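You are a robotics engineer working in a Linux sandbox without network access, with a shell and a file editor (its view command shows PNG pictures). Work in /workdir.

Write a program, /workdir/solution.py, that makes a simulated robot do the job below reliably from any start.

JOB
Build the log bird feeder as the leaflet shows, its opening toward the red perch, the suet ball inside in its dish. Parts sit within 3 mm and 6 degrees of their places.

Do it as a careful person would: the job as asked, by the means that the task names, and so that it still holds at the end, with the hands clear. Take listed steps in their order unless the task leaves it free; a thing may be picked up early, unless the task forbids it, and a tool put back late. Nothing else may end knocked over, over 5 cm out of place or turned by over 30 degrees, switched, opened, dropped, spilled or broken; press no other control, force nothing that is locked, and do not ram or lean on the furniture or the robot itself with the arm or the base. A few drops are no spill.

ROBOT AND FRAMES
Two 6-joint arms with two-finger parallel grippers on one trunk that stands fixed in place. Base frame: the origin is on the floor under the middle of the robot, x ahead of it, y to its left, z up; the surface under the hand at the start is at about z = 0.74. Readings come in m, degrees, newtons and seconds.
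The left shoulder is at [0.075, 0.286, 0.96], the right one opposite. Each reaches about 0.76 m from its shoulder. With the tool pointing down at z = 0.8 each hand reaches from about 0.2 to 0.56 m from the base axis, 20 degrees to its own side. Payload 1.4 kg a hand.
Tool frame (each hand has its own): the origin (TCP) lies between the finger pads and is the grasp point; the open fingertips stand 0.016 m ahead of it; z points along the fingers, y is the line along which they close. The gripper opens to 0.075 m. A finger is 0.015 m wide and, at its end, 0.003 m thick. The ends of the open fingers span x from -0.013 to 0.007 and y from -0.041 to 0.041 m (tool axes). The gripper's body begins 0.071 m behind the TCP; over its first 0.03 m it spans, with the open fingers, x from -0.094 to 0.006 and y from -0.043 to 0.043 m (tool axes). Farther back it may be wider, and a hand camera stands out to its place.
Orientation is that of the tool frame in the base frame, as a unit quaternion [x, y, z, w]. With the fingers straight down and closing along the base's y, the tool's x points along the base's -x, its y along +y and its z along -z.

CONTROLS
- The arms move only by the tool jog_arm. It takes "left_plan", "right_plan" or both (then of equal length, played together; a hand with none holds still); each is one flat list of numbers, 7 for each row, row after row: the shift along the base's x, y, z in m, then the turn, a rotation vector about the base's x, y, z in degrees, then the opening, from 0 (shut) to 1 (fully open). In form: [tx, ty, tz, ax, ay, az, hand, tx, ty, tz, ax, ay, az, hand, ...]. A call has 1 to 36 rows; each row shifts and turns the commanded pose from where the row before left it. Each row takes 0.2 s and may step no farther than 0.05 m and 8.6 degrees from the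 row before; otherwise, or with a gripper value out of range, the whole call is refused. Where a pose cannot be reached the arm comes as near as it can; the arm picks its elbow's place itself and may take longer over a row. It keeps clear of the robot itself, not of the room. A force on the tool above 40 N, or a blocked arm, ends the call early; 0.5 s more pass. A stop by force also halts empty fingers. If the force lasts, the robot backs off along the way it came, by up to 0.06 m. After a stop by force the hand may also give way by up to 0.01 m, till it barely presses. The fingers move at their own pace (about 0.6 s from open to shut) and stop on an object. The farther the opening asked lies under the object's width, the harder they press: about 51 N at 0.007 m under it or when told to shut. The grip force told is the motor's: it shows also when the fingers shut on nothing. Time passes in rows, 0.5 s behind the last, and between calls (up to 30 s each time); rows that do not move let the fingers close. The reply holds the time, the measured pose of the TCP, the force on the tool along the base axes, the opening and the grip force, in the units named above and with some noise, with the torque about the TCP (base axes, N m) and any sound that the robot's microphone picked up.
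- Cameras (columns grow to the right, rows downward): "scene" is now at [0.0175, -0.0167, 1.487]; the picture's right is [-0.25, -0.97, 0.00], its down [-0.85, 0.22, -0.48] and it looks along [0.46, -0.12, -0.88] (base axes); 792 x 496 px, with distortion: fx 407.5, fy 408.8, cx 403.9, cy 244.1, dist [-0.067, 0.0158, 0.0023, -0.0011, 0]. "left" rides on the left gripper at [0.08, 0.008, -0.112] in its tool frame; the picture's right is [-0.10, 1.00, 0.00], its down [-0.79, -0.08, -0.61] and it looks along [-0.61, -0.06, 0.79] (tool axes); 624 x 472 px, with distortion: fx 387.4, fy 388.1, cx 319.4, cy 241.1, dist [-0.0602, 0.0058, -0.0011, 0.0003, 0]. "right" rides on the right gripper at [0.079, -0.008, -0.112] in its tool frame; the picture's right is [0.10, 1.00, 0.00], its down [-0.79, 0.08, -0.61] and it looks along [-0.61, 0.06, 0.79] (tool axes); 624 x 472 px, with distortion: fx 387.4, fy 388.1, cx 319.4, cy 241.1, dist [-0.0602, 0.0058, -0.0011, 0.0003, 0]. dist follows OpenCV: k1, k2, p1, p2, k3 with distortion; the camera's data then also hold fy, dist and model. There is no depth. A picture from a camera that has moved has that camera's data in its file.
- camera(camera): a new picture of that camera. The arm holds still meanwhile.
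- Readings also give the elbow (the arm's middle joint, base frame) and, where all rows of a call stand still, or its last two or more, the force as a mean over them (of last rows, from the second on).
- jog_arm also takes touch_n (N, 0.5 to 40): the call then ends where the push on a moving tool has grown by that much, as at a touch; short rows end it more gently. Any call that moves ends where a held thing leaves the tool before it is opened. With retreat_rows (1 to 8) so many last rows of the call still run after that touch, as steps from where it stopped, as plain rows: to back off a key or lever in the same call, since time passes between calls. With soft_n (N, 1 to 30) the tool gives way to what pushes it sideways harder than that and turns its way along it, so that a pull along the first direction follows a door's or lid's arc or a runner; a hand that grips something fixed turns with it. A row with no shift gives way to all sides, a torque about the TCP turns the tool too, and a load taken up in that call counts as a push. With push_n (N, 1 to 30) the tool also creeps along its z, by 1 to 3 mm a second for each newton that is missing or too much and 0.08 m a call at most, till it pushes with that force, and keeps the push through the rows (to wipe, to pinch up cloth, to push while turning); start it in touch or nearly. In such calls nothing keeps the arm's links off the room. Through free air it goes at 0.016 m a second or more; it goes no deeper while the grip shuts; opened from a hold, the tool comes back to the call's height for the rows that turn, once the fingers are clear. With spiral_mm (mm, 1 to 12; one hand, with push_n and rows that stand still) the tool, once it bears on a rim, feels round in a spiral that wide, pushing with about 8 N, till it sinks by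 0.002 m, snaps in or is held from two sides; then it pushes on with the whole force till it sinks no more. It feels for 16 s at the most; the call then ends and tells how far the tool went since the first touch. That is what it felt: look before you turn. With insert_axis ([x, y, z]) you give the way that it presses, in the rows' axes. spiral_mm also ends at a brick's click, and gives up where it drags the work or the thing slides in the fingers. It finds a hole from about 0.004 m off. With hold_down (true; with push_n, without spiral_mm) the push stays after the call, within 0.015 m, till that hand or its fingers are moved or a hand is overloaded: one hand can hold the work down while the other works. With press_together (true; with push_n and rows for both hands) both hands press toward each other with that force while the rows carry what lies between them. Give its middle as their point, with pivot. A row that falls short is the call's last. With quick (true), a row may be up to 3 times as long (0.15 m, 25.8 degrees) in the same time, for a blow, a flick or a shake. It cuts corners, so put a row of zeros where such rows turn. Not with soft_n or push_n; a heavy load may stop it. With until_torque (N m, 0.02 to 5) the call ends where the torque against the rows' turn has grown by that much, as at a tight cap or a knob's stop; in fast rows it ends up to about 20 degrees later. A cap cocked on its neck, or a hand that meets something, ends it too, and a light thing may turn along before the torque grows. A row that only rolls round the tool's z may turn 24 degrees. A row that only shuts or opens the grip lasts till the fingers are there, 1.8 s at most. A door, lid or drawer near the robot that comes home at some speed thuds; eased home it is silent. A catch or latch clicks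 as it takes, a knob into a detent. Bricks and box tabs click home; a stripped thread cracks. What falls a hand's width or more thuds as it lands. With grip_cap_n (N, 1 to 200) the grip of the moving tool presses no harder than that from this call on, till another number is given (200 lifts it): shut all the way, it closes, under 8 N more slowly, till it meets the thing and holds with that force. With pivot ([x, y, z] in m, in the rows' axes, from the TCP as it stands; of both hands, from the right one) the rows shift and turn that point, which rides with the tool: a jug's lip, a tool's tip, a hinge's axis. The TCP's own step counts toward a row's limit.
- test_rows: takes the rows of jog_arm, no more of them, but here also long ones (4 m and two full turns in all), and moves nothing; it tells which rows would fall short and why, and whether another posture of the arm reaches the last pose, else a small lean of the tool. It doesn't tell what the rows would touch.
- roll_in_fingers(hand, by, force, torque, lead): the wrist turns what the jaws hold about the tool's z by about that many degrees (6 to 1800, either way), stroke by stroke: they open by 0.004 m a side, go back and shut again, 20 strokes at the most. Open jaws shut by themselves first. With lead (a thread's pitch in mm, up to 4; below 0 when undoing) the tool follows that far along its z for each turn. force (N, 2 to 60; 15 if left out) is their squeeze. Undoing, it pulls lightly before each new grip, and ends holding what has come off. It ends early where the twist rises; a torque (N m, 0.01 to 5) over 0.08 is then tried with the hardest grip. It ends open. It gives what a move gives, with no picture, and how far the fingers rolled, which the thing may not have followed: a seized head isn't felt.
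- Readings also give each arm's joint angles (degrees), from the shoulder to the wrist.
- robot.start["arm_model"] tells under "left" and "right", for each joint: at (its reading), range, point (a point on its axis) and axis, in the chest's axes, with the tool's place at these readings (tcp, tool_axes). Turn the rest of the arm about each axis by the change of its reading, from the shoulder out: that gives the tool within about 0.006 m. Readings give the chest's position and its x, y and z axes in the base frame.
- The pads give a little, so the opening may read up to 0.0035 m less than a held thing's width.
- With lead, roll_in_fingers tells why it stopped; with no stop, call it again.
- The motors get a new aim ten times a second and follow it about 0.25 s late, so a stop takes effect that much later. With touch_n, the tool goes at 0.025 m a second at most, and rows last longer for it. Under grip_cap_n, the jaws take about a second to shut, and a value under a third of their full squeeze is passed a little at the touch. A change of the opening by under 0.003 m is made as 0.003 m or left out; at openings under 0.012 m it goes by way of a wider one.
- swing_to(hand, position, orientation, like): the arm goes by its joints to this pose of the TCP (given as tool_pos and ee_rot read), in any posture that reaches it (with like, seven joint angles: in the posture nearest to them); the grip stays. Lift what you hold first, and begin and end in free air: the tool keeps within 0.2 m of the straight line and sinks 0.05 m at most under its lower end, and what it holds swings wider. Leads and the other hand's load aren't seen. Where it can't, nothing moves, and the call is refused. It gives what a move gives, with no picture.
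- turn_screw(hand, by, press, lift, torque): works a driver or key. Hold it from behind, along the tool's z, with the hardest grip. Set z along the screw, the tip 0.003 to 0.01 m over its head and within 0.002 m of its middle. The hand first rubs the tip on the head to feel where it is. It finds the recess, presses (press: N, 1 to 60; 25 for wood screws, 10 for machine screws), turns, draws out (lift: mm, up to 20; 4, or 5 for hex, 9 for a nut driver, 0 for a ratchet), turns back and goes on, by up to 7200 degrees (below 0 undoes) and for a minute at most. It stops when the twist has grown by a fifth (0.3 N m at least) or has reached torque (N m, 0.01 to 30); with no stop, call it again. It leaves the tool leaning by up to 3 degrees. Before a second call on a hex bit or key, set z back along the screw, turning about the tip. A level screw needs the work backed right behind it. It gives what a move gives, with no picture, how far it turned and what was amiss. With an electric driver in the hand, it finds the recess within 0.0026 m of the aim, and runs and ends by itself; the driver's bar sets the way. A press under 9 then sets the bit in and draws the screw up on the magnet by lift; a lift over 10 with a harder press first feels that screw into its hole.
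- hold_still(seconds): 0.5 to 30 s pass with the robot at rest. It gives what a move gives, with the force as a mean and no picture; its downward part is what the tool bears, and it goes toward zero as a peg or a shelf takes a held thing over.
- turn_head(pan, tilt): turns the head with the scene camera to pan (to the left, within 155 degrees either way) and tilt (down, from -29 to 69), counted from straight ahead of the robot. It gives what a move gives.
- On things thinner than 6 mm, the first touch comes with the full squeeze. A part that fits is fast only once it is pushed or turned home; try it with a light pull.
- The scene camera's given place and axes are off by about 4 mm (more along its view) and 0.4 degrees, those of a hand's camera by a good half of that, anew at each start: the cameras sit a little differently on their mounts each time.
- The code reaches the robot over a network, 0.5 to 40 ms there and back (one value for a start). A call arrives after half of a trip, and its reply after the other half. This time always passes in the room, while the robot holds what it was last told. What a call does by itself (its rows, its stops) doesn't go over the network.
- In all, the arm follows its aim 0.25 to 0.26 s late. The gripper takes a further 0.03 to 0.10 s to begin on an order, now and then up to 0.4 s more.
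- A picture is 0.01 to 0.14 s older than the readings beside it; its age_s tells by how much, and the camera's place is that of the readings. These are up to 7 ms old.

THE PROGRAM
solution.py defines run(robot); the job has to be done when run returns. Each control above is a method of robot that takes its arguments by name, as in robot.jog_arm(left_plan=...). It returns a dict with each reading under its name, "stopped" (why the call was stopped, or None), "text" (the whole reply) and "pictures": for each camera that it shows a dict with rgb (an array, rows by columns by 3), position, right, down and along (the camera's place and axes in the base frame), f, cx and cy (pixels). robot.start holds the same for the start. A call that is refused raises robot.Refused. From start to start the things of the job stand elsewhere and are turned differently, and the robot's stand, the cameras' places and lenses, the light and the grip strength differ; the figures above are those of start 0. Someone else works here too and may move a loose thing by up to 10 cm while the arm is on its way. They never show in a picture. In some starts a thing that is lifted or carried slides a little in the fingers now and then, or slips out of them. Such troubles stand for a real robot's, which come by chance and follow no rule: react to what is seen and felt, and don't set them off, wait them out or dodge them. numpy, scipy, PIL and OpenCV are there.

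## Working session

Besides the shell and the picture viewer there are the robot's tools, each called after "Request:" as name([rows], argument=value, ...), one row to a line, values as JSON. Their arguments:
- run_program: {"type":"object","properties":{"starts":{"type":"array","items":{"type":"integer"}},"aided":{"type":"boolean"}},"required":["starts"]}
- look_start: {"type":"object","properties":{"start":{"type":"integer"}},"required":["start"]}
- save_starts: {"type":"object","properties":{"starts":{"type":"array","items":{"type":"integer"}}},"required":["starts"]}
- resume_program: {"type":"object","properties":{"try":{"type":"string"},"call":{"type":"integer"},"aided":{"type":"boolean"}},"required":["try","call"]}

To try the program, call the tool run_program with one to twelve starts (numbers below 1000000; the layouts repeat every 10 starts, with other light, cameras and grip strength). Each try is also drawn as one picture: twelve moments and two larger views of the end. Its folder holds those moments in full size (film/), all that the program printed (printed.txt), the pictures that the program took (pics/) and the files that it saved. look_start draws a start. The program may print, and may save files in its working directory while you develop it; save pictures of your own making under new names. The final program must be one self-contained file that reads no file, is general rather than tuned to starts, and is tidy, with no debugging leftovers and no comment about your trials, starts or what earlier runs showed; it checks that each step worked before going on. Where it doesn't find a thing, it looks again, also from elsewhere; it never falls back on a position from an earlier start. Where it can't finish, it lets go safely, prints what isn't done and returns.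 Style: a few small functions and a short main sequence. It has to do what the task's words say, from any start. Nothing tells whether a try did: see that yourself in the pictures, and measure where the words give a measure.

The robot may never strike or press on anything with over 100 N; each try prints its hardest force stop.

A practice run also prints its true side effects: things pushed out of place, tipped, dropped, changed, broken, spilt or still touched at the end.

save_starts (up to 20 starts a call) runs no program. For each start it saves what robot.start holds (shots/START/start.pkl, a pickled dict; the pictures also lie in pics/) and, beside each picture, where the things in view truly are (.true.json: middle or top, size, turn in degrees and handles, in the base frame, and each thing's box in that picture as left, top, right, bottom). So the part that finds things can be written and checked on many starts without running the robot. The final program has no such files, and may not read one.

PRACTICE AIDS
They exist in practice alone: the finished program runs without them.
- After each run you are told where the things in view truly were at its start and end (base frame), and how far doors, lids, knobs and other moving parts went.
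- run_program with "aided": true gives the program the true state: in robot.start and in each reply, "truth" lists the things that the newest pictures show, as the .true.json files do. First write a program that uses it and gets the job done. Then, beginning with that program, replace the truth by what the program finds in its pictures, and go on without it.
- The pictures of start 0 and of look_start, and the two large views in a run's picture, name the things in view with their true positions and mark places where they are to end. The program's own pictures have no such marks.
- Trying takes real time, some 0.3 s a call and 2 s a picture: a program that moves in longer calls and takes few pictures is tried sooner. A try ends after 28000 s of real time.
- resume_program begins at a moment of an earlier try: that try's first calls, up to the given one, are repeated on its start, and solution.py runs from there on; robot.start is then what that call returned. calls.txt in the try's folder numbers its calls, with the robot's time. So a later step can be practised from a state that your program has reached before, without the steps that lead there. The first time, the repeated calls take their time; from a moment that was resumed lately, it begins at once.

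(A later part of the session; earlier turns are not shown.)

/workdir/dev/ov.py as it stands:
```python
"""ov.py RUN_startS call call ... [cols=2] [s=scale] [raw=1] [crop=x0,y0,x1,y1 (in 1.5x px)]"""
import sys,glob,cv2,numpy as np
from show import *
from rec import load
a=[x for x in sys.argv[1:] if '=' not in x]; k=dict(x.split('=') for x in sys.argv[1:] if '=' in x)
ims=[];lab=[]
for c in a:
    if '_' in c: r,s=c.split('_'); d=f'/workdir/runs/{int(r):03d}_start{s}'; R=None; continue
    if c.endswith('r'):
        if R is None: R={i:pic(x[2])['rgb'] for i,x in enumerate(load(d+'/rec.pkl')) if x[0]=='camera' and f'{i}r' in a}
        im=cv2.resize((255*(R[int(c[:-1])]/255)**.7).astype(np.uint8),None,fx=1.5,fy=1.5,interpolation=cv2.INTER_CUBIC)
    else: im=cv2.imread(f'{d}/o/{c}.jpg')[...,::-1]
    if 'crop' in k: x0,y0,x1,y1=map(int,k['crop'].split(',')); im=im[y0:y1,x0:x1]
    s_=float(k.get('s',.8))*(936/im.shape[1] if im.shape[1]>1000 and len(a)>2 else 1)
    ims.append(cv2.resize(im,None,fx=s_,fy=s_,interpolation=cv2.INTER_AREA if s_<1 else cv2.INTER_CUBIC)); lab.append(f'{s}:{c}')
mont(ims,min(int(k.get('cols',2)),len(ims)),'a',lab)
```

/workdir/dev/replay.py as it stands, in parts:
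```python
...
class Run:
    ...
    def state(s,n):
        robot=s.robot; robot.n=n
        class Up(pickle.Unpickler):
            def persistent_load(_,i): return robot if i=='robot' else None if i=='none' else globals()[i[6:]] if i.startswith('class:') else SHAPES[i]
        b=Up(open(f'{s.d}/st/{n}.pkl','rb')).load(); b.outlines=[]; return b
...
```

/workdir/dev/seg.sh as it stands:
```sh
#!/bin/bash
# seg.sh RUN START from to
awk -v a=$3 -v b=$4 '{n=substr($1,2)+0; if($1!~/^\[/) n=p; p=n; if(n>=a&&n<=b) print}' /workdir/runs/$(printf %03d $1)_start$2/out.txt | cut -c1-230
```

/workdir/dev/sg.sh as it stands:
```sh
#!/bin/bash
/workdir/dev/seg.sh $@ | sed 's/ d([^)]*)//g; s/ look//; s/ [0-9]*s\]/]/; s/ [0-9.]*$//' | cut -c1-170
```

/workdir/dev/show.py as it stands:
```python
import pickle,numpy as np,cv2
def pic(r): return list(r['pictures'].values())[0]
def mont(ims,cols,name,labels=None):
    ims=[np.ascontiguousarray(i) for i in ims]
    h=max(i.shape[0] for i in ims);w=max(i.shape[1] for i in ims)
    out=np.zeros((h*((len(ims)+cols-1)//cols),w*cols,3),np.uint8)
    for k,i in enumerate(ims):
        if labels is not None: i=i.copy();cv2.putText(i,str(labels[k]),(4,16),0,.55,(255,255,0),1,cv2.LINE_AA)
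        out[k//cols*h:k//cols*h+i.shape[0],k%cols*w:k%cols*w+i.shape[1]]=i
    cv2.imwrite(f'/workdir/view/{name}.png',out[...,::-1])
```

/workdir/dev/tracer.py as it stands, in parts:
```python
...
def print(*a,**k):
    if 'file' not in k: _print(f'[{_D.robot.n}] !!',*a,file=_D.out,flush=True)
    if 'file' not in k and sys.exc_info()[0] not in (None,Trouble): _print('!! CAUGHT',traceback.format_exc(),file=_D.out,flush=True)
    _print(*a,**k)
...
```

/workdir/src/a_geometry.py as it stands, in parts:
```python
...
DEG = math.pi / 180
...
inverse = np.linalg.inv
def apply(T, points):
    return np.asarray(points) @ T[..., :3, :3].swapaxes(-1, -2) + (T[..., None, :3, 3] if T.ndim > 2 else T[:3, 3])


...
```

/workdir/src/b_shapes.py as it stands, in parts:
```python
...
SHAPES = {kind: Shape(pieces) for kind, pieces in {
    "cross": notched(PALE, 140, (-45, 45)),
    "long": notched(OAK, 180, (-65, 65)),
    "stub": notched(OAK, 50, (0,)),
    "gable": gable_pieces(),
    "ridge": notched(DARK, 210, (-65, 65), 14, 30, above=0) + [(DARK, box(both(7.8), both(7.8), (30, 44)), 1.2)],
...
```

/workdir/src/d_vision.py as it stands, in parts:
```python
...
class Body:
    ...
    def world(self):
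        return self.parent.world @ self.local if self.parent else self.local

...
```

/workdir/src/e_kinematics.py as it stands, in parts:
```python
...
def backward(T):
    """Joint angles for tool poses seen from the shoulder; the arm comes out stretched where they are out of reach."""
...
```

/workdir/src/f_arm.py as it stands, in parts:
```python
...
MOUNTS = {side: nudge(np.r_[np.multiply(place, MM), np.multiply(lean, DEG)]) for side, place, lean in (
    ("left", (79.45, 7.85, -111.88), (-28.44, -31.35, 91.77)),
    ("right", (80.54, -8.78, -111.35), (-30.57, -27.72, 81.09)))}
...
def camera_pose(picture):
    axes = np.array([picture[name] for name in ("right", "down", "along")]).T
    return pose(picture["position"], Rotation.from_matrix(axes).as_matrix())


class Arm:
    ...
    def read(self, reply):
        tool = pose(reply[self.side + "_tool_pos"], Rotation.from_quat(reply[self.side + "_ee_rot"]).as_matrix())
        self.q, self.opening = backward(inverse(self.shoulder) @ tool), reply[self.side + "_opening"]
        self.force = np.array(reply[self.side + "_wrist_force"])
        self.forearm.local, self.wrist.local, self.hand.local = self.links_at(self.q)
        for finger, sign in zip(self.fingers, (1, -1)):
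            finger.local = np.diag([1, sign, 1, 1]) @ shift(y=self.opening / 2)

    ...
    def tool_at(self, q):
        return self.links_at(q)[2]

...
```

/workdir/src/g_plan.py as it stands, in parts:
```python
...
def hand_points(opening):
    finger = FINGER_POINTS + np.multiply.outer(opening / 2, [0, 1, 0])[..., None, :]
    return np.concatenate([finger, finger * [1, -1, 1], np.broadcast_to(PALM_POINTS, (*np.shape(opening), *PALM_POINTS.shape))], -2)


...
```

```bash
cd /workdir/dev; ./sg.sh 28 5006 415 450; echo; ./sg.sh 28 5019 630 670; grep -n "^ *44[0-1]\b\|^ *43[5-9]\b" ../runs/028_start5006/calls.txt | cut -c1-250
```

```text
[416]   rl sup.49/.60 part.48/108,.70/53 pinch(1.3 0.1 -1.3 0.1 0.1 0.1) err(0.3 0.5 17.3 -0.1 -0.1 0.1) F(4 1 0)
[419]   rl sup.45/.59 part.47/108,.65/41 pinch(1.4 0.1 -1.3 0.1 0.2 0.0) err(1.8 0.3 -1.7 -0.2 -0.1 0.0) F(4 0 4)
[421]   CHECK
[423]   rl sup.54/.60 part.71/114,.68/55 err(1.5 0.3 0.3 -0.1 0.1 -0.0) F(-1 -1 -1)
[426]   seats 0:0.05/1 1:0.09/1 2:0.73/8 3:0.27/10 4:0.37/11 5:0.45/5 6:0.51/5 7:0.56/8 8:0.51/18 9:0.67/32 10:0.64/35 11:0.63/30
[426] survey True 19 gone [] new []
[426] === STEP 12 gable
[426] PICK gable left (706 5 767) tilt58 lean0 c2.9 at(-50 0 21) w18 o40 mis0 q(-29 86 26 11 24 16)
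[429]   l sup.46 part.61/99 err(-32.3 1.4 -24.2 0.4 1.2 0.3) F(-7 3 1)
[431]   l sup.29 part.38/67 err(-3.3 -0.0 1.0 -0.1 -0.7 -0.1) F(-6 3 2)
[433]   shut 17.0 52.2 F(8 -4 -1)
[435]   l sup.21 part.31/56 pinch(-3.4 0.1 -2.4 -0.1 -0.3 -0.1) err(0.1 -0.1 3.4 0.1 -0.4 0.1) F(6 -4 -3)
[435] DOWN gable left (412 -1 765) tilt59 lean0 q(-40 38 137 -55 -2 -2)
[437]   l sup.46 part.69/53 pinch(-4.2 0.1 -1.9 -0.1 1.1 -0.1) err(-4.8 1.2 8.3 -0.4 3.1 -0.0) F(-1 1 2)
[439]   ROBOT jog_arm {'stopped': 'stopped in row 1 (left hand): the force on the tool passed its limit at 41 N (the readings are from after the stop); the commanded pose
[440]   ROBOT hold_still {'stops so far': '1, the hardest at 41 N'}
[440] !! Trouble: the left arm stopped in row 1 (left hand): the force on the tool passed its limit at 41 N (the readings are from after the stop); the commanded pose is 
[441]   ROBOT jog_arm {'stops so far': '1, the hardest at 41 N'}
[442]   ROBOT jog_arm {'stops so far': '1, the hardest at 41 N'}
[443]   ROBOT jog_arm {'stops so far': '1, the hardest at 41 N'}
[444]   seats 0:0.00/0 1:0.12/2 2:0.73/8 3:0.26/10 4:0.35/12 5:0.42/6 6:0.50/5 7:0.58/8 8:0.52/19 9:0.69/32 10:0.63/35 11:0.63/30
[444] survey True 19 gone [] new []
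[444] === STEP 12 gable
[444] PICK gable right (466 -43 776) tilt5 lean-0 c0.5 at(17 0 30) w18 o42 mis0 q(36 55 70 55 8 105)
[445]   ROBOT jog_arm {'stops so far': '1, the hardest at 41 N'}
[446]   ROBOT jog_arm {'stops so far': '1, the hardest at 41 N'}
[447]   r sup.62 part.88/120 err(-6.6 -0.2 -42.7 -0.5 -0.6 -0.1) F(-0 1 2)
[448]   ROBOT jog_arm {'stops so far': '1, the hardest at 41 N'}
[449]   r sup.62 part.78/128 err(0.9 -0.6 1.1 -0.2 -0.1 -0.1) F(-0 -1 1)
[450]   ROBOT jog_arm {'stops so far': '1, the hardest at 41 N'}

[630]   seats 0:0.00/0 1:0.07/1 2:0.65/5 3:0.47/8 4:0.54/5 5:0.59/4 6:0.49/6 7:0.74/5 8:0.43/7 9:0.00/0 10:0.66/27 11:0.62/18 12:0.59/19 13:0.69/45 14:0.62/35
[630] survey True 19 gone [] new []
[630] === STEP 15 roof
[630] DRAG roof right (749 -603 750)
[632]   r sup.67 part.67/80 F(-7 4 0)
[634]   r sup.58 part.58/194 F(-2 1 2)
[640]   seats 0:0.00/0 1:0.09/1 2:0.66/5 3:0.47/8 4:0.55/5 5:0.59/4 6:0.48/6 7:0.74/5 8:0.43/7 9:0.00/0 10:0.65/27 11:0.62/18 12:0.59/19 13:0.69/45 14:0.63/35
[640] survey True 19 gone [] new [('roof', '(688 -579 740)', np.float64(1.0))]
[640] === STEP 15 roof
[640] PICK roof right (653 -580 766) tilt54 lean-0 c2.6 at(26 -13 21) w12 o26 mis0 q(-35 77 39 22 42 42)
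[642]   r sup.53 part.67/118 err(-34.7 6.7 -25.5 0.0 -0.5 -0.3) F(0 -0 2)
[644]   r sup.50 part.62/136 err(-25.1 7.0 -21.9 -0.7 0.9 0.5) F(3 -3 -2)
[646]   r sup.50 part.69/114 err(-45.1 0.3 -30.3 0.7 -0.7 -1.0) F(-2 0 1)
[648]   r sup.41 part.43/144 err(1.1 2.2 -2.2 -0.2 0.4 0.1) F(-2 2 2)
[650]   r sup.44 part.47/146 err(-0.7 -0.5 -1.9 0.5 0.0 -0.3) F(-1 -0 2)
[652]   shut 11.1 58.3 F(-3 2 2)
[654]   r sup.29 part.31/135 pinch(-1.6 0.2 -2.7 -0.7 1.5 0.2) err(1.1 -0.1 0.8 0.7 -1.5 -0.2) F(2 -0 -3)
[654] SEAT roof right (443 -184 892) tilt60 lean-27 q(1 8 131 7 54 85)
[655]   ROBOT jog_arm {'stopped': 'stopped in row 24 (right hand): the arm was blocked; the commanded pose is now the measured one', 'stops so far': 1, 'stopped in row 24
[656]   ROBOT hold_still {'stops so far': 1}
[656] !! Trouble: the right arm stopped in row 24 (right hand): the arm was blocked; the commanded pose is now the measured one
[657]   ROBOT jog_arm {'stops so far': 1}
[658]   ROBOT jog_arm {'stops so far': 1}
[659]   seats 0:0.00/0 1:0.10/1 2:0.64/5 3:0.42/8 4:0.32/5 5:0.56/4 6:0.53/6 7:0.76/5 8:0.45/7 9:0.00/0 10:0.65/26 11:0.67/18 12:0.57/19 13:0.72/45 14:0.45/35
[659] survey True 19 gone [] new []
[659] === STEP 15 roof
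[659] SEAT roof right (441 -183 892) tilt60 lean-27 q(2 7 133 4 54 82)
[660]   ROBOT jog_arm {'stops so far': 1}
[661]   ROBOT jog_arm {'stops so far': 1}
[663]   rl sup.36/.59 part.30/135,.51/150 pinch(-2.1 0.2 -1.5 -0.5 1.3 0.4) err(-0.8 -1.6 35.8 -2.2 -1.1 -1.6) F(-3 0 -0)
[664]   ROBOT jog_arm {'stops so far': 1}
[666]   rl sup.41/.59 part.32/135,.52/148 pinch(-2.0 0.2 -1.7 -0.4 1.2 0.3) err(2.7 -5.1 16.5 -1.7 -0.7 -0.4) F(0 -1 2)
[667]   ROBOT jog_arm {'stops so far': 1}
[669]   rl sup.41/.60 part.33/135,.55/148 pinch(-2.1 0.2 -1.6 -0.4 1.2 0.4) err(0.6 -1.7 13.3 -0.2 -0.1 -0.1) F(-1 -1 2)
[670]   ROBOT jog_arm {'stops so far': 1}
435:435 862.8 s camera
436:436 868.1 s jog_arm
437:437 868.2 s camera
438:438 871.4 s jog_arm
439:439 872.0 s jog_arm
440:440 874.0 s hold_still
441:441 874.9 s jog_arm
```

```bash
cd /workdir/dev; export OMP_NUM_THREADS=1; cat > /tmp/a.py <<'E'
from replay import *
for name,a,b,side in (('28_5006',435,443,'left'),('28_5019',653,658,'right')):
    r=Run(name)
    for n in range(a,b):
        c,k,rep=r.R[n]
        if c=='camera': continue
        rows=np.array(k.get(side+'_plan',[0]*7)).reshape(-1,7)
        print(n,c,len(rows),np.round(rows[:,:3].sum(0)*1e3,1),np.round(rows[:,3:6].sum(0),1),round(rows[-1,6]*75,1),'|',np.round(np.array(rep[side+'_tool_pos'])*1e3,1),rep[side+'_wrist_force'],rep[side+'_opening'],rep[side+'_finger_force'],rep[side+'_joint angles'],rep['stopped'])
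    if name=='28_5019':
        rows=np.array(r.R[655][1]['right_plan']).reshape(-1,7); print(np.round(rows[:,:3]*1e3).cumsum(0)); print(r.R[655][2]['text'])
E
python /tmp/a.py 2>&1 || (cp /tmp/a.py a_.py; python a_.py)
```

```text
Traceback (most recent call last):
  File "/tmp/a.py", line 1, in <module>
    from replay import *
ModuleNotFoundError: No module named 'replay'
436 jog_arm 19 [-299.3   -6.3  -37.9] [ -1.8  -0.6 -43.6] 0.0 | [399.6   5.  784.7] [-0.7, 0.8, 2.2] 0.017 52.8 [40.2, 34.4, 0.0, 136.9, -50.6, 87.4, -2.1] None
438 jog_arm 4 [  0.3  -4.3 -10.6] [-1.7 -2.6 -0.1] 0.0 | [400.2   1.9 773. ] [-5.1, 5.0, 37.4] 0.017 51.7 [40.8, 38.7, 0.0, 137.4, -57.6, 88.2, -2.5] None
439 jog_arm 1 [0. 0. 0.] [0. 0. 0.] 26.0 | [400.1   1.8 774.4] [-1.8, 1.5, 11.9] 0.0272 0.0 [40.9, 38.4, 0.0, 137.4, -57.5, 88.3, -2.6] stopped in row 1 (left hand): the force on the tool passed its limit at 41 N (the readings are from after the stop); the commanded pose is now the measured one
440 hold_still 1 [0. 0. 0.] [0 0 0] 0 | [400.2   1.8 774.6] [-2.4, 1.7, 10.2] 0.0179 4.2 [40.9, 38.4, 0.0, 137.4, -57.5, 88.3, -2.6] None
441 jog_arm 1 [0. 0. 0.] [0. 0. 0.] 26.0 | [400.1   1.9 774.3] [-4.3, 2.4, 12.1] 0.0259 0.0 [40.9, 38.4, 0.0, 137.4, -57.5, 88.3, -2.6] None
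442 jog_arm 6 [-23.9  25.2  22.1] [ 0.2 -0.8  0.4] 26.0 | [373.7  27.7 791.5] [1.7, -1.2, -3.0] 0.0259 0.0 [40.7, 30.4, 0.0, 146.6, -58.2, 88.6, -2.7] None
653 jog_arm 7 [-1.2  0.  48.5] [-0.4 -0.2 -0.1] 0.0 | [ 646.8 -603.7  822.2] [1.8, -0.3, -3.4] 0.0111 58.5 [-35.2, 84.2, 0.0, 15.2, 38.6, 47.8, -41.6] None
655 jog_arm 24 [-232.4  419.6  112.2] [-25.2 -16.   64.4] 0.0 | [ 609.6 -229.2 1017.4] [-1.8, 0.9, -0.4] 0.0111 57.9 [-3.1, 66.3, 0.0, 1.1, 88.1, 39.8, -77.6] stopped in row 24 (right hand): the arm was blocked; the commanded pose is now the measured one
656 hold_still 1 [0. 0. 0.] [0 0 0] 0 | [ 609.6 -229.2 1017.5] [-0.6, 0.4, 0.0] 0.0111 57.9 [-3.1, 66.3, 0.0, 1.1, 88.1, 39.8, -77.6] None
657 jog_arm 8 [-10.9  -0.1  19.1] [-0.7  0.2  0.1] 0.0 | [ 600.  -229.3 1032.6] [-3.6, 2.9, -5.4] 0.0111 58.0 [-3.1, 62.3, 0.0, 5.1, 88.6, 40.1, -77.7] None
[[   5.   -4.   33.]
 [   9.   -7.   67.]
 [  11.   -9.  101.]
 [  12.  -10.  135.]
 [  11.  -10.  169.]
 [   9.   -9.  203.]
 [  14.   18.  206.]
 [  17.   46.  208.]
 [  17.   75.  210.]
 [  14.  104.  211.]
 [   9.  133.  211.]
 [   1.  162.  210.]
 [  -9.  191.  208.]
 [ -22.  219.  205.]
 [ -37.  246.  201.]
 [ -55.  272.  196.]
 [ -75.  297.  190.]
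 [ -97.  321.  183.]
 [-121.  343.  175.]
 [-146.  364.  166.]
 [-173.  383.  156.]
 [-201.  400.  145.]
 [-231.  415.  133.]
 [-232.  415.  110.]]
clock: 1293.5
left_tool_pos: [0.1085, 0.5634, 0.9833]
left_ee_rot: [-0.636, 0.767, 0.054, 0.063]
left_wrist_force: [0.9, 0.5, 0.3]
left_moment: [-0.02, 0.02, 0.02]
left_opening: 0.0747
left_finger_force: 0.1
left_joint angles: [-79.5, -0.2, 0.0, 103.1, 67.5, 90.1, -0.2]
left_elbow: [0.064, 0.3188, 1.2241]
right_tool_pos: [0.6096, -0.2292, 1.0174]
right_ee_rot: [-0.608, 0.649, 0.191, 0.415]
right_wrist_force: [-1.8, 0.9, -0.4]
right_moment: [0.02, -0.02, 0.02]
right_opening: 0.0111
right_finger_force: 57.9
right_joint angles: [-3.1, 66.3, 0.0, 1.1, 88.1, 39.8, -77.6]
right_elbow: [0.3212, -0.314, 1.0661]
right joints allow a turn about the tool's z of: [0.0, 0.0]
chest position: [0.0, 0.0001, 0.9601]
chest axes: [[1.0, 0.0, 0.0], [0.0, 1.0, 0.0], [0.0, 0.0, 1.0]]
head pan, tilt: [3.0, 59.7]
stops so far: 1
stopped in row 24 (right hand): the arm was blocked; the commanded pose is now the measured one
```

```bash
cd /workdir/dev; export OMP_NUM_THREADS=1; cat > a_.py <<'E'
from replay import *
np.set_printoptions(precision=1,suppress=True)
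r=Run('28_5006')
b=r.state(436); arm=b.arms[0]
print('q',arm.q/DEG,'aim',arm.aim/DEG,'hand',arm.hand.world[:3,3]*1e3)
p=r.R[437][2]['pictures']['left']
q=backward(inverse(arm.shoulder) @ camera_pose(p) @ inverse(MOUNTS['left'])); print('pic q',q/DEG,arm.tool_at(q)[:3,3]*1e3)
for n in (434,436,438,439,440,441):
    arm.read(r.R[n][2]); print(n,arm.q/DEG,arm.hand.world[:3,3]*1e3,'low',apply(arm.hand.world,hand_points(0.018))[:,2].min()*1e3,'wrist',apply(arm.wrist.world,SHAPES['wrist'].corners).min(0)*1e3, 'forearm',apply(arm.forearm.world,SHAPES['forearm'].corners).min(0)*1e3)
print(r.R[436][2]['text'])
print(r.R[438][2]['text'])
rows=np.array(r.R[436][1]['left_plan']).reshape(-1,7); print(np.round(rows[:,:6]*[1e3,1e3,1e3,1,1,1],1))
E
python a_.py; python ov.py 28_5006 435 437 444
```

```text
q [-40.2  34.4 136.9 -50.7  -2.7  -2.1] aim [-40.1  34.7 137.2 -51.2  -2.1  -2.5] hand [408.6   2.1 775.3]
pic q [-40.2  34.3 136.9 -50.7  -2.6  -2.1] [408.7   2.  775.6]
434 [-29.4  82.   26.   14.3  25.5  15.3] [709.6   5.9 805.6] low 781.089358128238 wrist [477.2 -69.3 880.7] forearm [255.3 -17.4 930.1]
436 [-40.2  34.4 136.9 -50.7  -2.7  -2.1] [408.6   2.1 775.3] low 756.1133325047984 wrist [214.9   0.6 854.6] forearm [138.9  67.5 912.5]
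438 [-40.8  38.6 137.4 -57.6  -1.8  -2.5] [409.5  -1.1 763.5] low 738.1579282645988 wrist [211.    0.6 838.7] forearm [151.7  68.8 896.4]
439 [-40.9  38.4 137.5 -57.7  -1.7  -2.6] [409.4  -1.2 764.9] low 738.9952085963112 wrist [210.4   0.5 839.7] forearm [150.8  68.8 897.1]
440 [-40.9  38.4 137.5 -57.7  -1.7  -2.6] [409.5  -1.2 765.1] low 739.1946598391501 wrist [210.5   0.5 839.9] forearm [150.7  68.8 897.3]
441 [-40.9  38.4 137.5 -57.7  -1.7  -2.6] [409.4  -1.1 764.8] low 738.8968489313984 wrist [210.4   0.6 839.6] forearm [150.9  68.9 897. ]
clock: 868.1
left_tool_pos: [0.3996, 0.005, 0.7847]
left_ee_rot: [0.324, 0.806, -0.181, 0.462]
left_wrist_force: [-0.7, 0.8, 2.2]
left_moment: [0.03, 0.13, 0.01]
left_opening: 0.017
left_finger_force: 52.8
left_joint angles: [40.2, 34.4, 0.0, 136.9, -50.6, 87.4, -2.1]
left_elbow: [0.1889, 0.1908, 1.178]
right_tool_pos: [0.1049, -0.562, 0.9831]
right_ee_rot: [0.644, 0.761, -0.047, 0.058]
right_wrist_force: [0.8, -2.6, 1.3]
right_moment: [0.08, -0.02, -0.04]
right_opening: 0.0266
right_finger_force: 0.1
right_joint angles: [-80.5, 0.3, 0.0, 102.7, 68.4, 89.8, 0.0]
right_elbow: [0.0642, -0.3207, 1.224]
left joints allow a turn about the tool's z of: [110.0, -120.0]
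chest position: [0.0002, 0.0, 0.9599]
chest axes: [[1.0, 0.0, 0.0], [0.0, 1.0, 0.0], [0.0, 0.0, 1.0]]
head pan, tilt: [-6.8, 62.1]
clock: 871.4
left_tool_pos: [0.4002, 0.0019, 0.773]
left_ee_rot: [0.324, 0.795, -0.181, 0.479]
left_wrist_force: [-5.1, 5.0, 37.4]
left_moment: [4.24, 4.67, -0.12]
left_opening: 0.017
left_finger_force: 51.7
left_joint angles: [40.8, 38.7, 0.0, 137.4, -57.6, 88.2, -2.5]
left_elbow: [0.2, 0.179, 1.166]
right_tool_pos: [0.1049, -0.562, 0.9831]
right_ee_rot: [0.644, 0.761, -0.047, 0.058]
right_wrist_force: [0.7, -2.6, 0.8]
right_moment: [0.01, 0.01, -0.04]
right_opening: 0.0266
right_finger_force: 0.1
right_joint angles: [-80.5, 0.3, 0.0, 102.7, 68.4, 89.8, 0.0]
right_elbow: [0.0642, -0.3207, 1.224]
left joints allow a turn about the tool's z of: [110.0, -120.0]
chest position: [-0.0002, 0.0, 0.9599]
chest axes: [[1.0, 0.0, 0.0005], [0.0, 1.0, 0.0], [-0.0005, 0.0, 1.0]]
head pan, tilt: [-6.8, 62.1]
[[-10.2  -0.3  23.8  -0.    2.2  -1.6]
 [-12.9   1.1  23.4  -0.1   2.2  -1.6]
 [-11.1 -12.3  -7.5  -0.3   0.   -3.4]
 [-13.8 -10.6  -7.5  -0.3  -0.   -3.5]
 [-16.4  -8.7  -7.3  -0.3  -0.1  -3.5]
 [-18.9  -6.8  -7.   -0.3  -0.2  -3.5]
 [-21.2  -4.8  -6.6  -0.3  -0.2  -3.5]
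 [-23.3  -2.7  -6.1  -0.3  -0.3  -3.5]
 [-25.3  -0.6  -5.5  -0.3  -0.3  -3.5]
 [-27.1   1.5  -4.7  -0.3  -0.4  -3.5]
 [-28.6   3.7  -3.9  -0.3  -0.4  -3.5]
 [-30.    5.8  -3.   -0.3  -0.5  -3.5]
 [-31.1   7.9  -2.   -0.3  -0.6  -3.5]
 [-32.    9.9  -0.9  -0.4  -0.6  -3.5]
 [  0.    0.    0.    0.    0.    0. ]
 [  2.9  10.7  -7.8   2.   -1.3   1.4]
 [ -0.1   0.   -5.    0.    0.    0. ]
 [ -0.1   0.   -5.    0.    0.    0. ]
 [ -0.1   0.   -5.    0.    0.    0. ]]
```

View /workdir/view/a.png

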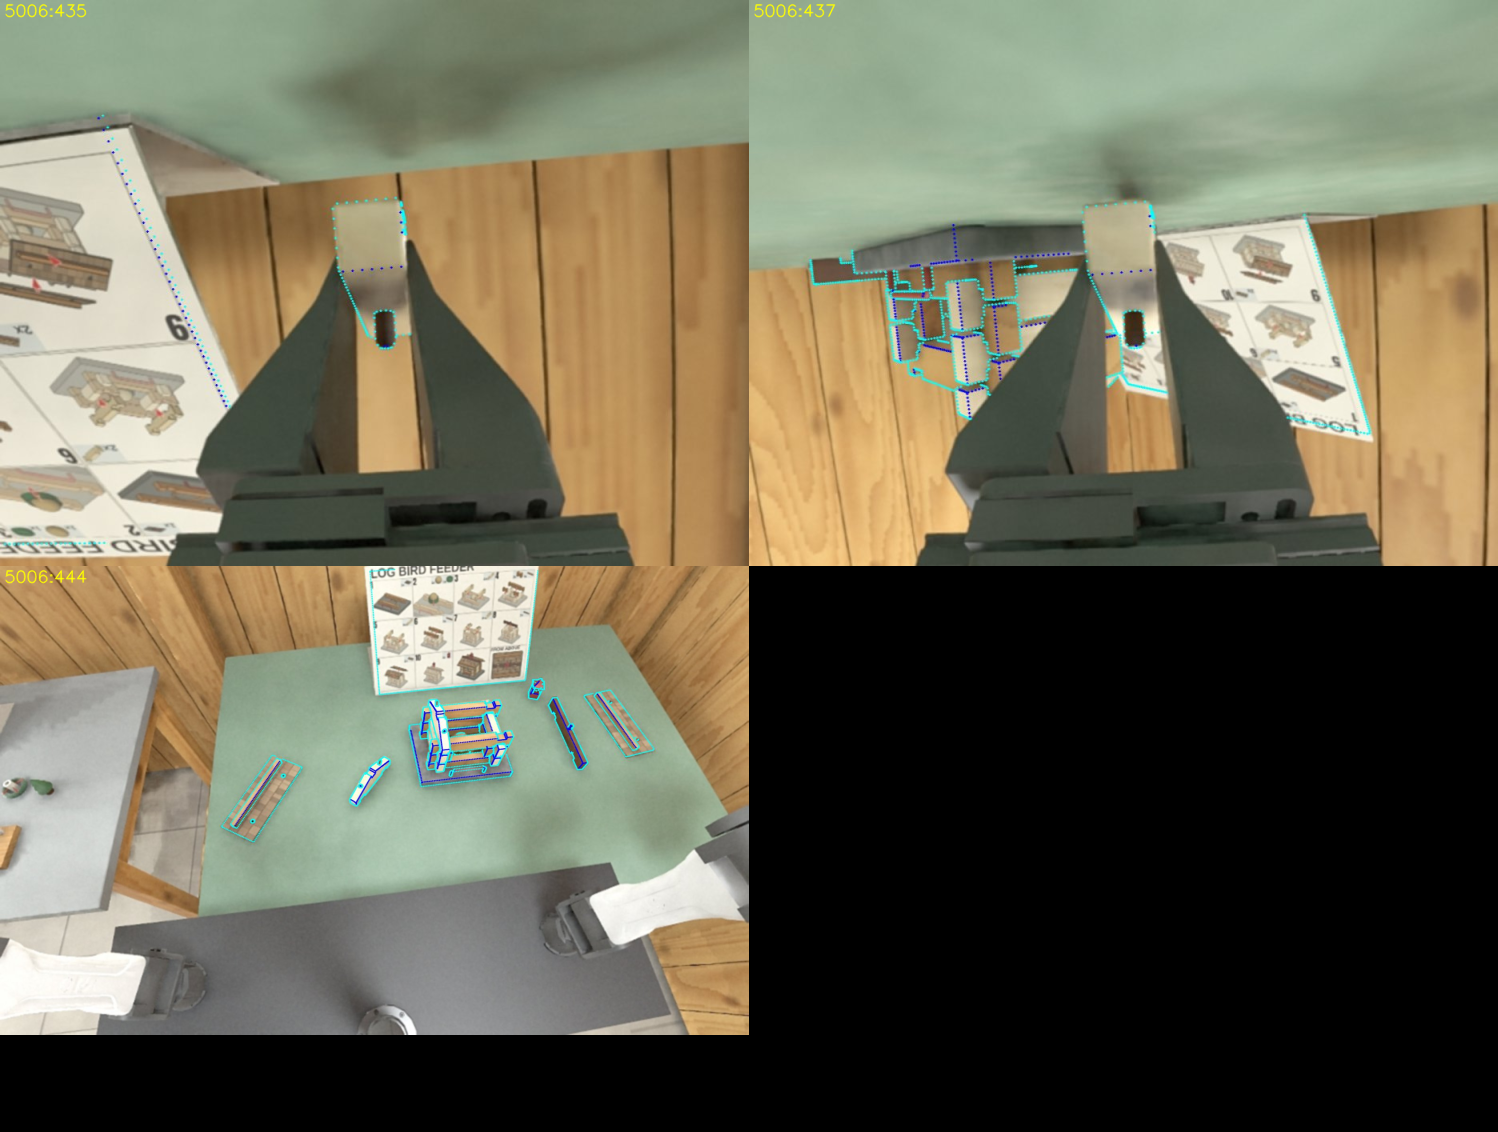

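```bash
cd /workdir; cat src/e_kinematics.py src/dd_search.py; sed -n 1,90p src/a_geometry.py
```

```text
# ---------------------------------------------------------------- kinematics (joint angles in radians, in batches)

UPPER_ARM, FOREARM, ELBOW_BEND = 0.264, math.hypot(0.245, 0.06), math.atan2(0.06, 0.245)
WRIST_LINK, WRIST_TO_TCP = 0.074, np.array([0.044, 0, 0.1663])
JOINT_LOW = np.array([-120, -60, 18, -86, -86, -116]) * DEG
JOINT_HIGH = np.array([120, 114, 160, 86, 86, 116]) * DEG
LINKS = [(shift(), 2), (shift(0.02), 1), (shift(z=UPPER_ARM) @ turn("y", -90), 1),
         (shift(0.245, 0, 0.06) @ turn("y", -90), 1), (shift(z=-WRIST_LINK), 0), (shift(), 2)]


def joint_frames(q):
    """The frames of the six joints and of the tool, seen from the shoulder."""
    T, frames = np.eye(4), []
    for (link, axis), angle in zip(LINKS, np.moveaxis(np.asarray(q), -1, 0)):
        i, j = (axis + 1) % 3, (axis + 2) % 3
        R = np.tile(np.eye(4), (*np.shape(angle), 1, 1))
        R[..., i, i] = R[..., j, j] = np.cos(angle)
        R[..., j, i], R[..., i, j] = np.sin(angle), -np.sin(angle)
        T = T @ link @ R
        frames.append(T)
    return frames + [T @ DOWN @ pose(WRIST_TO_TCP)]


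def forward(q):
    return joint_frames(q)[-1]


def backward(T):
    """Joint angles for tool poses seen from the shoulder; the arm comes out stretched where they are out of reach."""
    x, y, z = np.moveaxis(T[..., :3, 3] - T[..., :3, :3] @ WRIST_TO_TCP, -1, 0)
    swing = np.arctan2(y, x)
    c, s = np.cos(swing)[..., None], np.sin(swing)[..., None]
    M = T[..., :3, :3] @ DOWN[:3, :3]
    ahead, aside = c * M[..., 0, :] + s * M[..., 1, :], c * M[..., 1, :] - s * M[..., 0, :]
    pitch = np.arctan2(ahead[..., 2], M[..., 2, 2])
    out, up = np.hypot(x, y) - 0.02 + WRIST_LINK * np.sin(pitch), z + WRIST_LINK * np.cos(pitch)
    cosine = (out ** 2 + up ** 2 - UPPER_ARM ** 2 - FOREARM ** 2) / (2 * UPPER_ARM * FOREARM)
    bend = np.arccos(np.clip(cosine, -1, math.cos(5 * DEG)))
    lift = np.arctan2(out, up) - np.arctan2(FOREARM * np.sin(bend), UPPER_ARM + FOREARM * cosine)
    return np.stack([swing, lift, bend + ELBOW_BEND, pitch + math.pi - lift - bend - ELBOW_BEND,
                     np.arcsin(np.clip(-aside[..., 2], -1, 1)), np.arctan2(aside[..., 0], aside[..., 1])], -1)


def jacobian(q):
    """The tool's step, in its own axes, for each joint's turn."""
    *frames, tool = joint_frames(q)
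    axes = np.array([F[:3, axis] for F, (_, axis) in zip(frames, LINKS)])
    levers = np.array([tool[:3, 3] - F[:3, 3] for F in frames])
    return np.c_[np.cross(axes, levers) @ tool[:3, :3], axes @ tool[:3, :3]].T


def weight_levers(q):
    """The lever (m) that the hand's weight has about each joint."""
    *frames, tool = joint_frames(q)
    middle = tool[..., :3, :] @ [-0.035, 0, -0.1, 1]
    return np.stack([np.cross(middle - F[..., :3, 3], F[..., :3, axis])[..., 2]
                     for F, (_, axis) in zip(frames, LINKS)], -1)
# ---------------------------------------------------------------- finding things on the table

FAINT_EDGES = {"dish": 0.55, "ball": 0.6, "leaflet": 0.6}


def on_plane(view, pixels, height=0.0):
    eye, rays = view.camera.world[:3, 3], view.rays(np.asarray(pixels, float))
    return eye + rays * ((TABLE_Z + height - eye[2]) / np.minimum(rays[:, 2], -0.05))[:, None]


def cloth_outline(view):
    cloth = cv2.morphologyEx((view.chances[..., CLOTH] > 0.7).astype(np.uint8), cv2.MORPH_OPEN, np.ones((7, 7)))
    return cv2.convexHull(np.argwhere(cloth.T >= cloth.max()).astype(np.int32))[:, 0]


class Search:
    """Finds things in a view by the pixels that their surfaces would cover; each pixel serves one thing only."""

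    def __init__(self, view, known):
        self.view, self.known, self.dice = view, list(known), np.random.default_rng(0)
        self.gains = view.chances - 0.2 - 0.6 * view.chances[..., [CLOTH]]
        self.gains[[0, -1]] = self.gains[:, [0, -1]] = -0.05
        for body in known:
            self.strike(body)

    def keep_within(self, outline):
        self.gains[cv2.fillConvexPoly(np.zeros(self.gains.shape[:2], np.uint8), outline, 1) == 0] = -0.05

    def strike(self, body):
        corners = self.view.project(apply(body.world, body.shape.corners))
        low, high = (np.clip(c, 0, self.view.size).astype(int) for c in (corners.min(0) - 3, corners.max(0) + 4))
        if (high > low).all():
            pixels = np.mgrid[low[0]:high[0], low[1]:high[1]].T
            owner = self.view.cast(self.view.rays(pixels.reshape(-1, 2).astype(float)), [body])[2]
            covered = cv2.dilate((owner == 0).reshape(pixels.shape[:2]).astype(np.uint8), np.ones((3, 3)))
            self.gains[low[1]:high[1], low[0]:high[0]][covered > 0] = -0.05

    def score(self, shape, T):
        """The gain of each pose, and the area that it shows."""
        seen = (inverse(self.view.camera.world) @ T).astype(np.float32)
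        spots = apply(seen, shape.spots.astype(np.float32))
        toward = -(unit(spots.mean(1, keepdims=True)) @ seen[:, :3, :3])[:, 0]
        areas = np.maximum(toward @ shape.spot_normals.T, 0) * shape.spot_area / spots[..., 2] ** 2
        u, v = np.moveaxis(np.clip(self.view.pixels(spots) + 0.5, 0, self.view.size - 1).astype(int), -1, 0)
        return (self.gains[v, u, shape.spot_materials] * areas).sum(1), areas.sum(1)

    def guesses(self, kind, rest, near=None):
        """Gain, kind and pose of the best matches for a thing that rests in the given way."""
        shape, dice = SHAPES[kind], self.dice
        seeds = np.argwhere(cv2.blur(self.gains[..., shape.materials[0]], (3, 3)).T > 0.35)
        if len(seeds) < 5:
            return []
        middle, radius = apply(rest, shape.middle), length(shape.high - shape.low) / 2
        centred = shift(-middle[0], -middle[1]) @ rest
        pixels = dice.choice(seeds, 4000) if near is None else near + dice.normal(0, 3, (500, 2))
        tries = np.c_[on_plane(self.view, pixels, middle[2])[:, :2], dice.uniform(0, 360, len(pixels))][None]
        origin, leash = tries[0, :, :2].mean(0), 9 if near is None else 0.025
        for step, count in ((0.25, 60), (0.15, 60), (0.1, 40), (0.06, 25), (0.03, 15), (0.015, 15), (0, 15)):
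            gain = self.score(shape, on_table(*tries.reshape(-1, 3).T) @ centred)[0].reshape(tries.shape[:2])
            gain *= length(tries[..., :2] - origin) < leash
            order = np.argsort(-gain.max(0))[:count]
            best, gain = tries[gain.argmax(0)[order], order], gain.max(0)[order]
            scatter = dice.normal(size=(12, count, 3)) * dice.random((12, count, 3)) * [radius, radius, 1 / DEG] * step
            tries = np.vstack([best[None], best + scatter])
        apart = length((best[:, None] - best) / [0.008, 0.008, 10]) > 1
        return [(gain[i], kind, on_table(*best[i]) @ centred) for i in range(len(best)) if apart[i, :i].all()][:3]

    def judged(self, kind, T):
        """Fits a guess to the picture's edges and rates it."""
        body = Body(T, kind)
        outline = fit([self.view], [body], {body: (T, leeway(body, 8, 8))}, (4, 2), self.known)[0][0]
        (gain,), (area,) = self.score(body.shape, body.local[None])
        share = outline.support([body])[0]
        return gain * share * uprightness(body), share > 0.35 * FAINT_EDGES.get(kind, 1) and gain > 0.15 * area, body

    def find(self, kinds):
        """Finds as many as it can of some things that share a colour."""
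        kinds, found = list(kinds), []
        for _ in range(len(kinds) + 2):
            guesses = [guess for kind in dict.fromkeys(kinds) for guess in self.guesses(kind, np.eye(4))]
            if not guesses:
                break
            likeliest = max(guesses, key=itemgetter(0))[1]
            first = max((self.judged(kind, T) for _, kind, T in guesses if kind == likeliest), key=itemgetter(0))
            near = self.view.project(first[2].middle)
            rivals = [guess for kind in dict.fromkeys(kinds) for rest in rests(kind) for guess in self.guesses(kind, rest, near)[:1]]
            _, sure, body = max([first, *(self.judged(kind, T) for _, kind, T in rivals)], key=itemgetter(0))
            self.strike(body)
            if sure:
                kinds.remove(body.kind)
                found.append(body)
                self.known.append(body)
        return found


class Clues:
    """What a view shows that the known things do not explain."""

    def __init__(self, view, known):
        self.view, view.camera = view, Body(view.camera.world)
        pixels = np.mgrid[:view.size[0]:2, :view.size[1]:2].T
        rays = view.rays(pixels.reshape(-1, 2).astype(float))
        self.distance, material, _ = (a.reshape(pixels.shape[:2]) for a in view.cast(rays, known))
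        self.points = view.camera.world[:3, 3] + rays.reshape(*material.shape, 3) * self.distance[..., None]
        expected, chances = cv2.dilate(np.eye(OTHER + 1, dtype=np.uint8)[material], np.ones((3, 3))), view.chances[::2, ::2]
        self.gains = np.where(expected, -0.05, chances - 0.2 - 0.6 * (chances * expected).sum(2, keepdims=True))
        on_cloth = cv2.fillConvexPoly(np.zeros(material.shape, np.uint8), cloth_outline(view) // 2, 1)
        self.gains[(on_cloth == 0) & (material == CLOTH)] = -0.05

    def seeds(self, material):
        return self.points[cv2.blur(self.gains[..., material], (3, 3)) > 0.3]

    def score(self, shape, T):
        seen = (inverse(self.view.camera.world) @ T).astype(np.float32)
        spots = apply(seen, shape.spots.astype(np.float32))
        toward, pixels = -(unit(spots.mean(1, keepdims=True)) @ seen[:, :3, :3])[:, 0], self.view.pixels(spots)
        u, v = np.moveaxis(np.clip(pixels + 1, 0, self.view.size - 1).astype(int) // 2, -1, 0)
        shown = self.view.holds(pixels) & (length(spots) < self.distance[v, u])
        return (np.where(shown, self.gains[v, u, shape.spot_materials], -0.08) * np.maximum(toward @ shape.spot_normals.T, 0)).mean(1)


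def tumbled_poses(clues, kind):
    """The best matches for a part that may lie anyhow, also on other things."""
    shape, dice = SHAPES[kind], np.random.default_rng(0)
    seeds, size = np.vstack([clue.seeds(shape.materials[0]) for clue in clues]), shape.high - shape.low
    if len(seeds) < 3:
        return []
    tries = shift(*dice.choice(seeds, 8000).T) @ shift(z=dice.uniform(0.005, 0.035, 8000))
    tries[:, :3, :3] = np.eye(3) if kind == "ball" else Rotation.random(8000, 0).as_matrix()
    for step, count in ((0.4, 150), (0.4, 120), (0.3, 100), (0.3, 80), (0.2, 60), (0.2, 50), (0.12, 40), (0.08, 30), (0.05, 30), (0, 30)):
        tries = tries.reshape(-1, *tries.shape[-3:])
        gain = sum(clue.score(shape, tries.reshape(-1, 4, 4) @ pose(-shape.middle)) for clue in clues).reshape(tries.shape[:2])
        order = np.argsort(-gain.max(0))[:count]
        best, gain = tries[gain.argmax(0)[order], order], gain.max(0)[order]
        scatter = dice.normal(size=(30, 6)) * dice.random((30, 6)) ** 2 * step * (np.arange(30) > 0)[:, None]
        tries = best @ np.array([nudge(row) for row in scatter * np.r_[0.02 + size / 3, np.array([4, 2, 2]) * (kind != "ball")]])[:, None]
    return list(best[gain > 0] @ pose(-shape.middle))


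def locate(clues, kind, guesses, known):
    """Fits a part that may lie anyhow to several views; gives None where they do not bear it out."""
    def rated(T):
        part = Body(T, kind)
        outlines, _ = fit([clue.view for clue in clues], [part], {part: (T, spread(8, 0.01 if kind == "ball" else 12))}, (8, 4, 2), known)
        shares, amounts = np.array([outline.support([part]) for outline in outlines]).T
        gain = sum(clue.score(part.shape, part.local[None])[0] for clue in clues) / len(clues)
        sunk = TABLE_Z - apply(part.local, part.shape.corners)[:, 2].min()
        sure = shares @ amounts > 0.25 * FAINT_EDGES.get(kind, 1) * (amounts.sum() + 10) and sunk < 0.006
        return sure * (shares - 0.1) @ amounts * max(gain + 0.05, 0.005) * uprightness(part), part

    results = [(0, None), *map(rated, [*guesses, *tumbled_poses(clues, kind)[:10]])]
    for changes in (turn("x", [90, 180, 270]), turn("z", [90, 180, 270]), shift(np.array([-20, -12, -6, 6, 12, 20]) * MM)):
        if part := max(results, key=itemgetter(0))[1]:
            middle = pose(part.shape.middle)
            results += map(rated, part.local @ middle @ changes @ inverse(middle) if kind != "ball" else [])
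    return max(results, key=itemgetter(0))[1]


@functools.cache
def rests(kind):
    """The ways in which a thing can lie on the table."""
    turns = {"stub": [("x", 90), ("y", 90)], "roof": [("x", 164), ("x", 211)], "dish": [("x", 180)], "turret": [("x", 87)],
             "ball": [], "base": [], "leaflet": []}.get(kind, [("x", 90)])
    return [shift(z=-apply(T, SHAPES[kind].corners)[:, 2].min()) @ T for T in [np.eye(4), *(turn(*t) for t in turns)]]


def uprightness(body):
    """Favours the way up that a thing is most likely to have."""
    return np.interp((body.world @ symmetries(body.kind))[:, 2, 2].max(), (-1, 0, 1), (0.3 if body.kind == "dish" else 0.6, 0.88, 1))


def lies_flat(body):
    heights = np.sort(apply(body.world, body.shape.corners)[:, 2]) - TABLE_Z
    return any(np.abs(heights - np.sort(apply(rest, body.shape.corners)[:, 2])).max() < 0.003 for rest in rests(body.kind))


def leeway(body, mm, degrees):
    """Covariance of a loose thing's step; what lies flat on the table stays so."""
    axes = block_diag(body.local[:3, :3], body.local[:3, :3])
    return axes.T @ spread([mm, mm, 0.05], [0.03, 0.03, degrees]) @ axes if lies_flat(body) else spread(mm, degrees)
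import functools
import itertools
import math
from collections import Counter, namedtuple
from operator import itemgetter

import cv2
import numpy as np
from scipy.linalg import block_diag
from scipy.spatial import ConvexHull
from scipy.spatial.transform import Rotation

MM = 0.001
DEG = math.pi / 180
TABLE_Z = 0.74
UP = np.array([0, 0, 1.0])
SIDE = {"left": 1, "right": -1}


# ---------------------------------------------------------------- poses (4 x 4, m and degrees)

def pose(position=(0, 0, 0), axes=np.eye(3)):
    T = np.eye(4)
    T[:3, :3], T[:3, 3] = axes, position
    return T


def shift(x=0.0, y=0.0, z=0.0):
    T = np.zeros((*np.broadcast(x, y, z).shape, 4, 4)) + np.eye(4)
    T[..., 0, 3], T[..., 1, 3], T[..., 2, 3] = x, y, z
    return T


def turn(axis, degrees):
    i, j = {"x": (1, 2), "y": (2, 0), "z": (0, 1)}[axis]
    T, angle = np.zeros((*np.shape(degrees), 4, 4)) + np.eye(4), np.radians(degrees)
    T[..., i, i] = T[..., j, j] = np.cos(angle)
    T[..., j, i], T[..., i, j] = np.sin(angle), -np.sin(angle)
    return T


inverse = np.linalg.inv


def apply(T, points):
    return np.asarray(points) @ T[..., :3, :3].swapaxes(-1, -2) + (T[..., None, :3, 3] if T.ndim > 2 else T[:3, 3])


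def nudge(step):
    """The pose that a shift and a rotation vector (radians) stand for."""
    return pose(step[:3], cv2.Rodrigues(np.array(step[3:], float))[0])


def offset(A, B):
    """The step, in A's axes, that leads from pose A to pose B."""
    D = inverse(A) @ B
    return np.r_[D[:3, 3], Rotation.from_matrix(D[:3, :3]).as_rotvec()]


def on_table(x, y, yaw):
    return shift(x, y, TABLE_Z) @ turn("z", yaw)


def yaw_of(T):
    return math.atan2(T[1, 0], T[0, 0]) / DEG


def spread(mm, degrees):
    """Covariance of a step from its standard deviations."""
    return np.diag(np.r_[np.ones(3) * mm * MM, np.ones(3) * degrees * DEG] ** 2)


def length(v):
    return np.sqrt((np.asarray(v) ** 2).sum(-1))


def unit(v):
    return v / (length(v)[..., None] + 1e-12)


DOWN = turn("y", 180)
```

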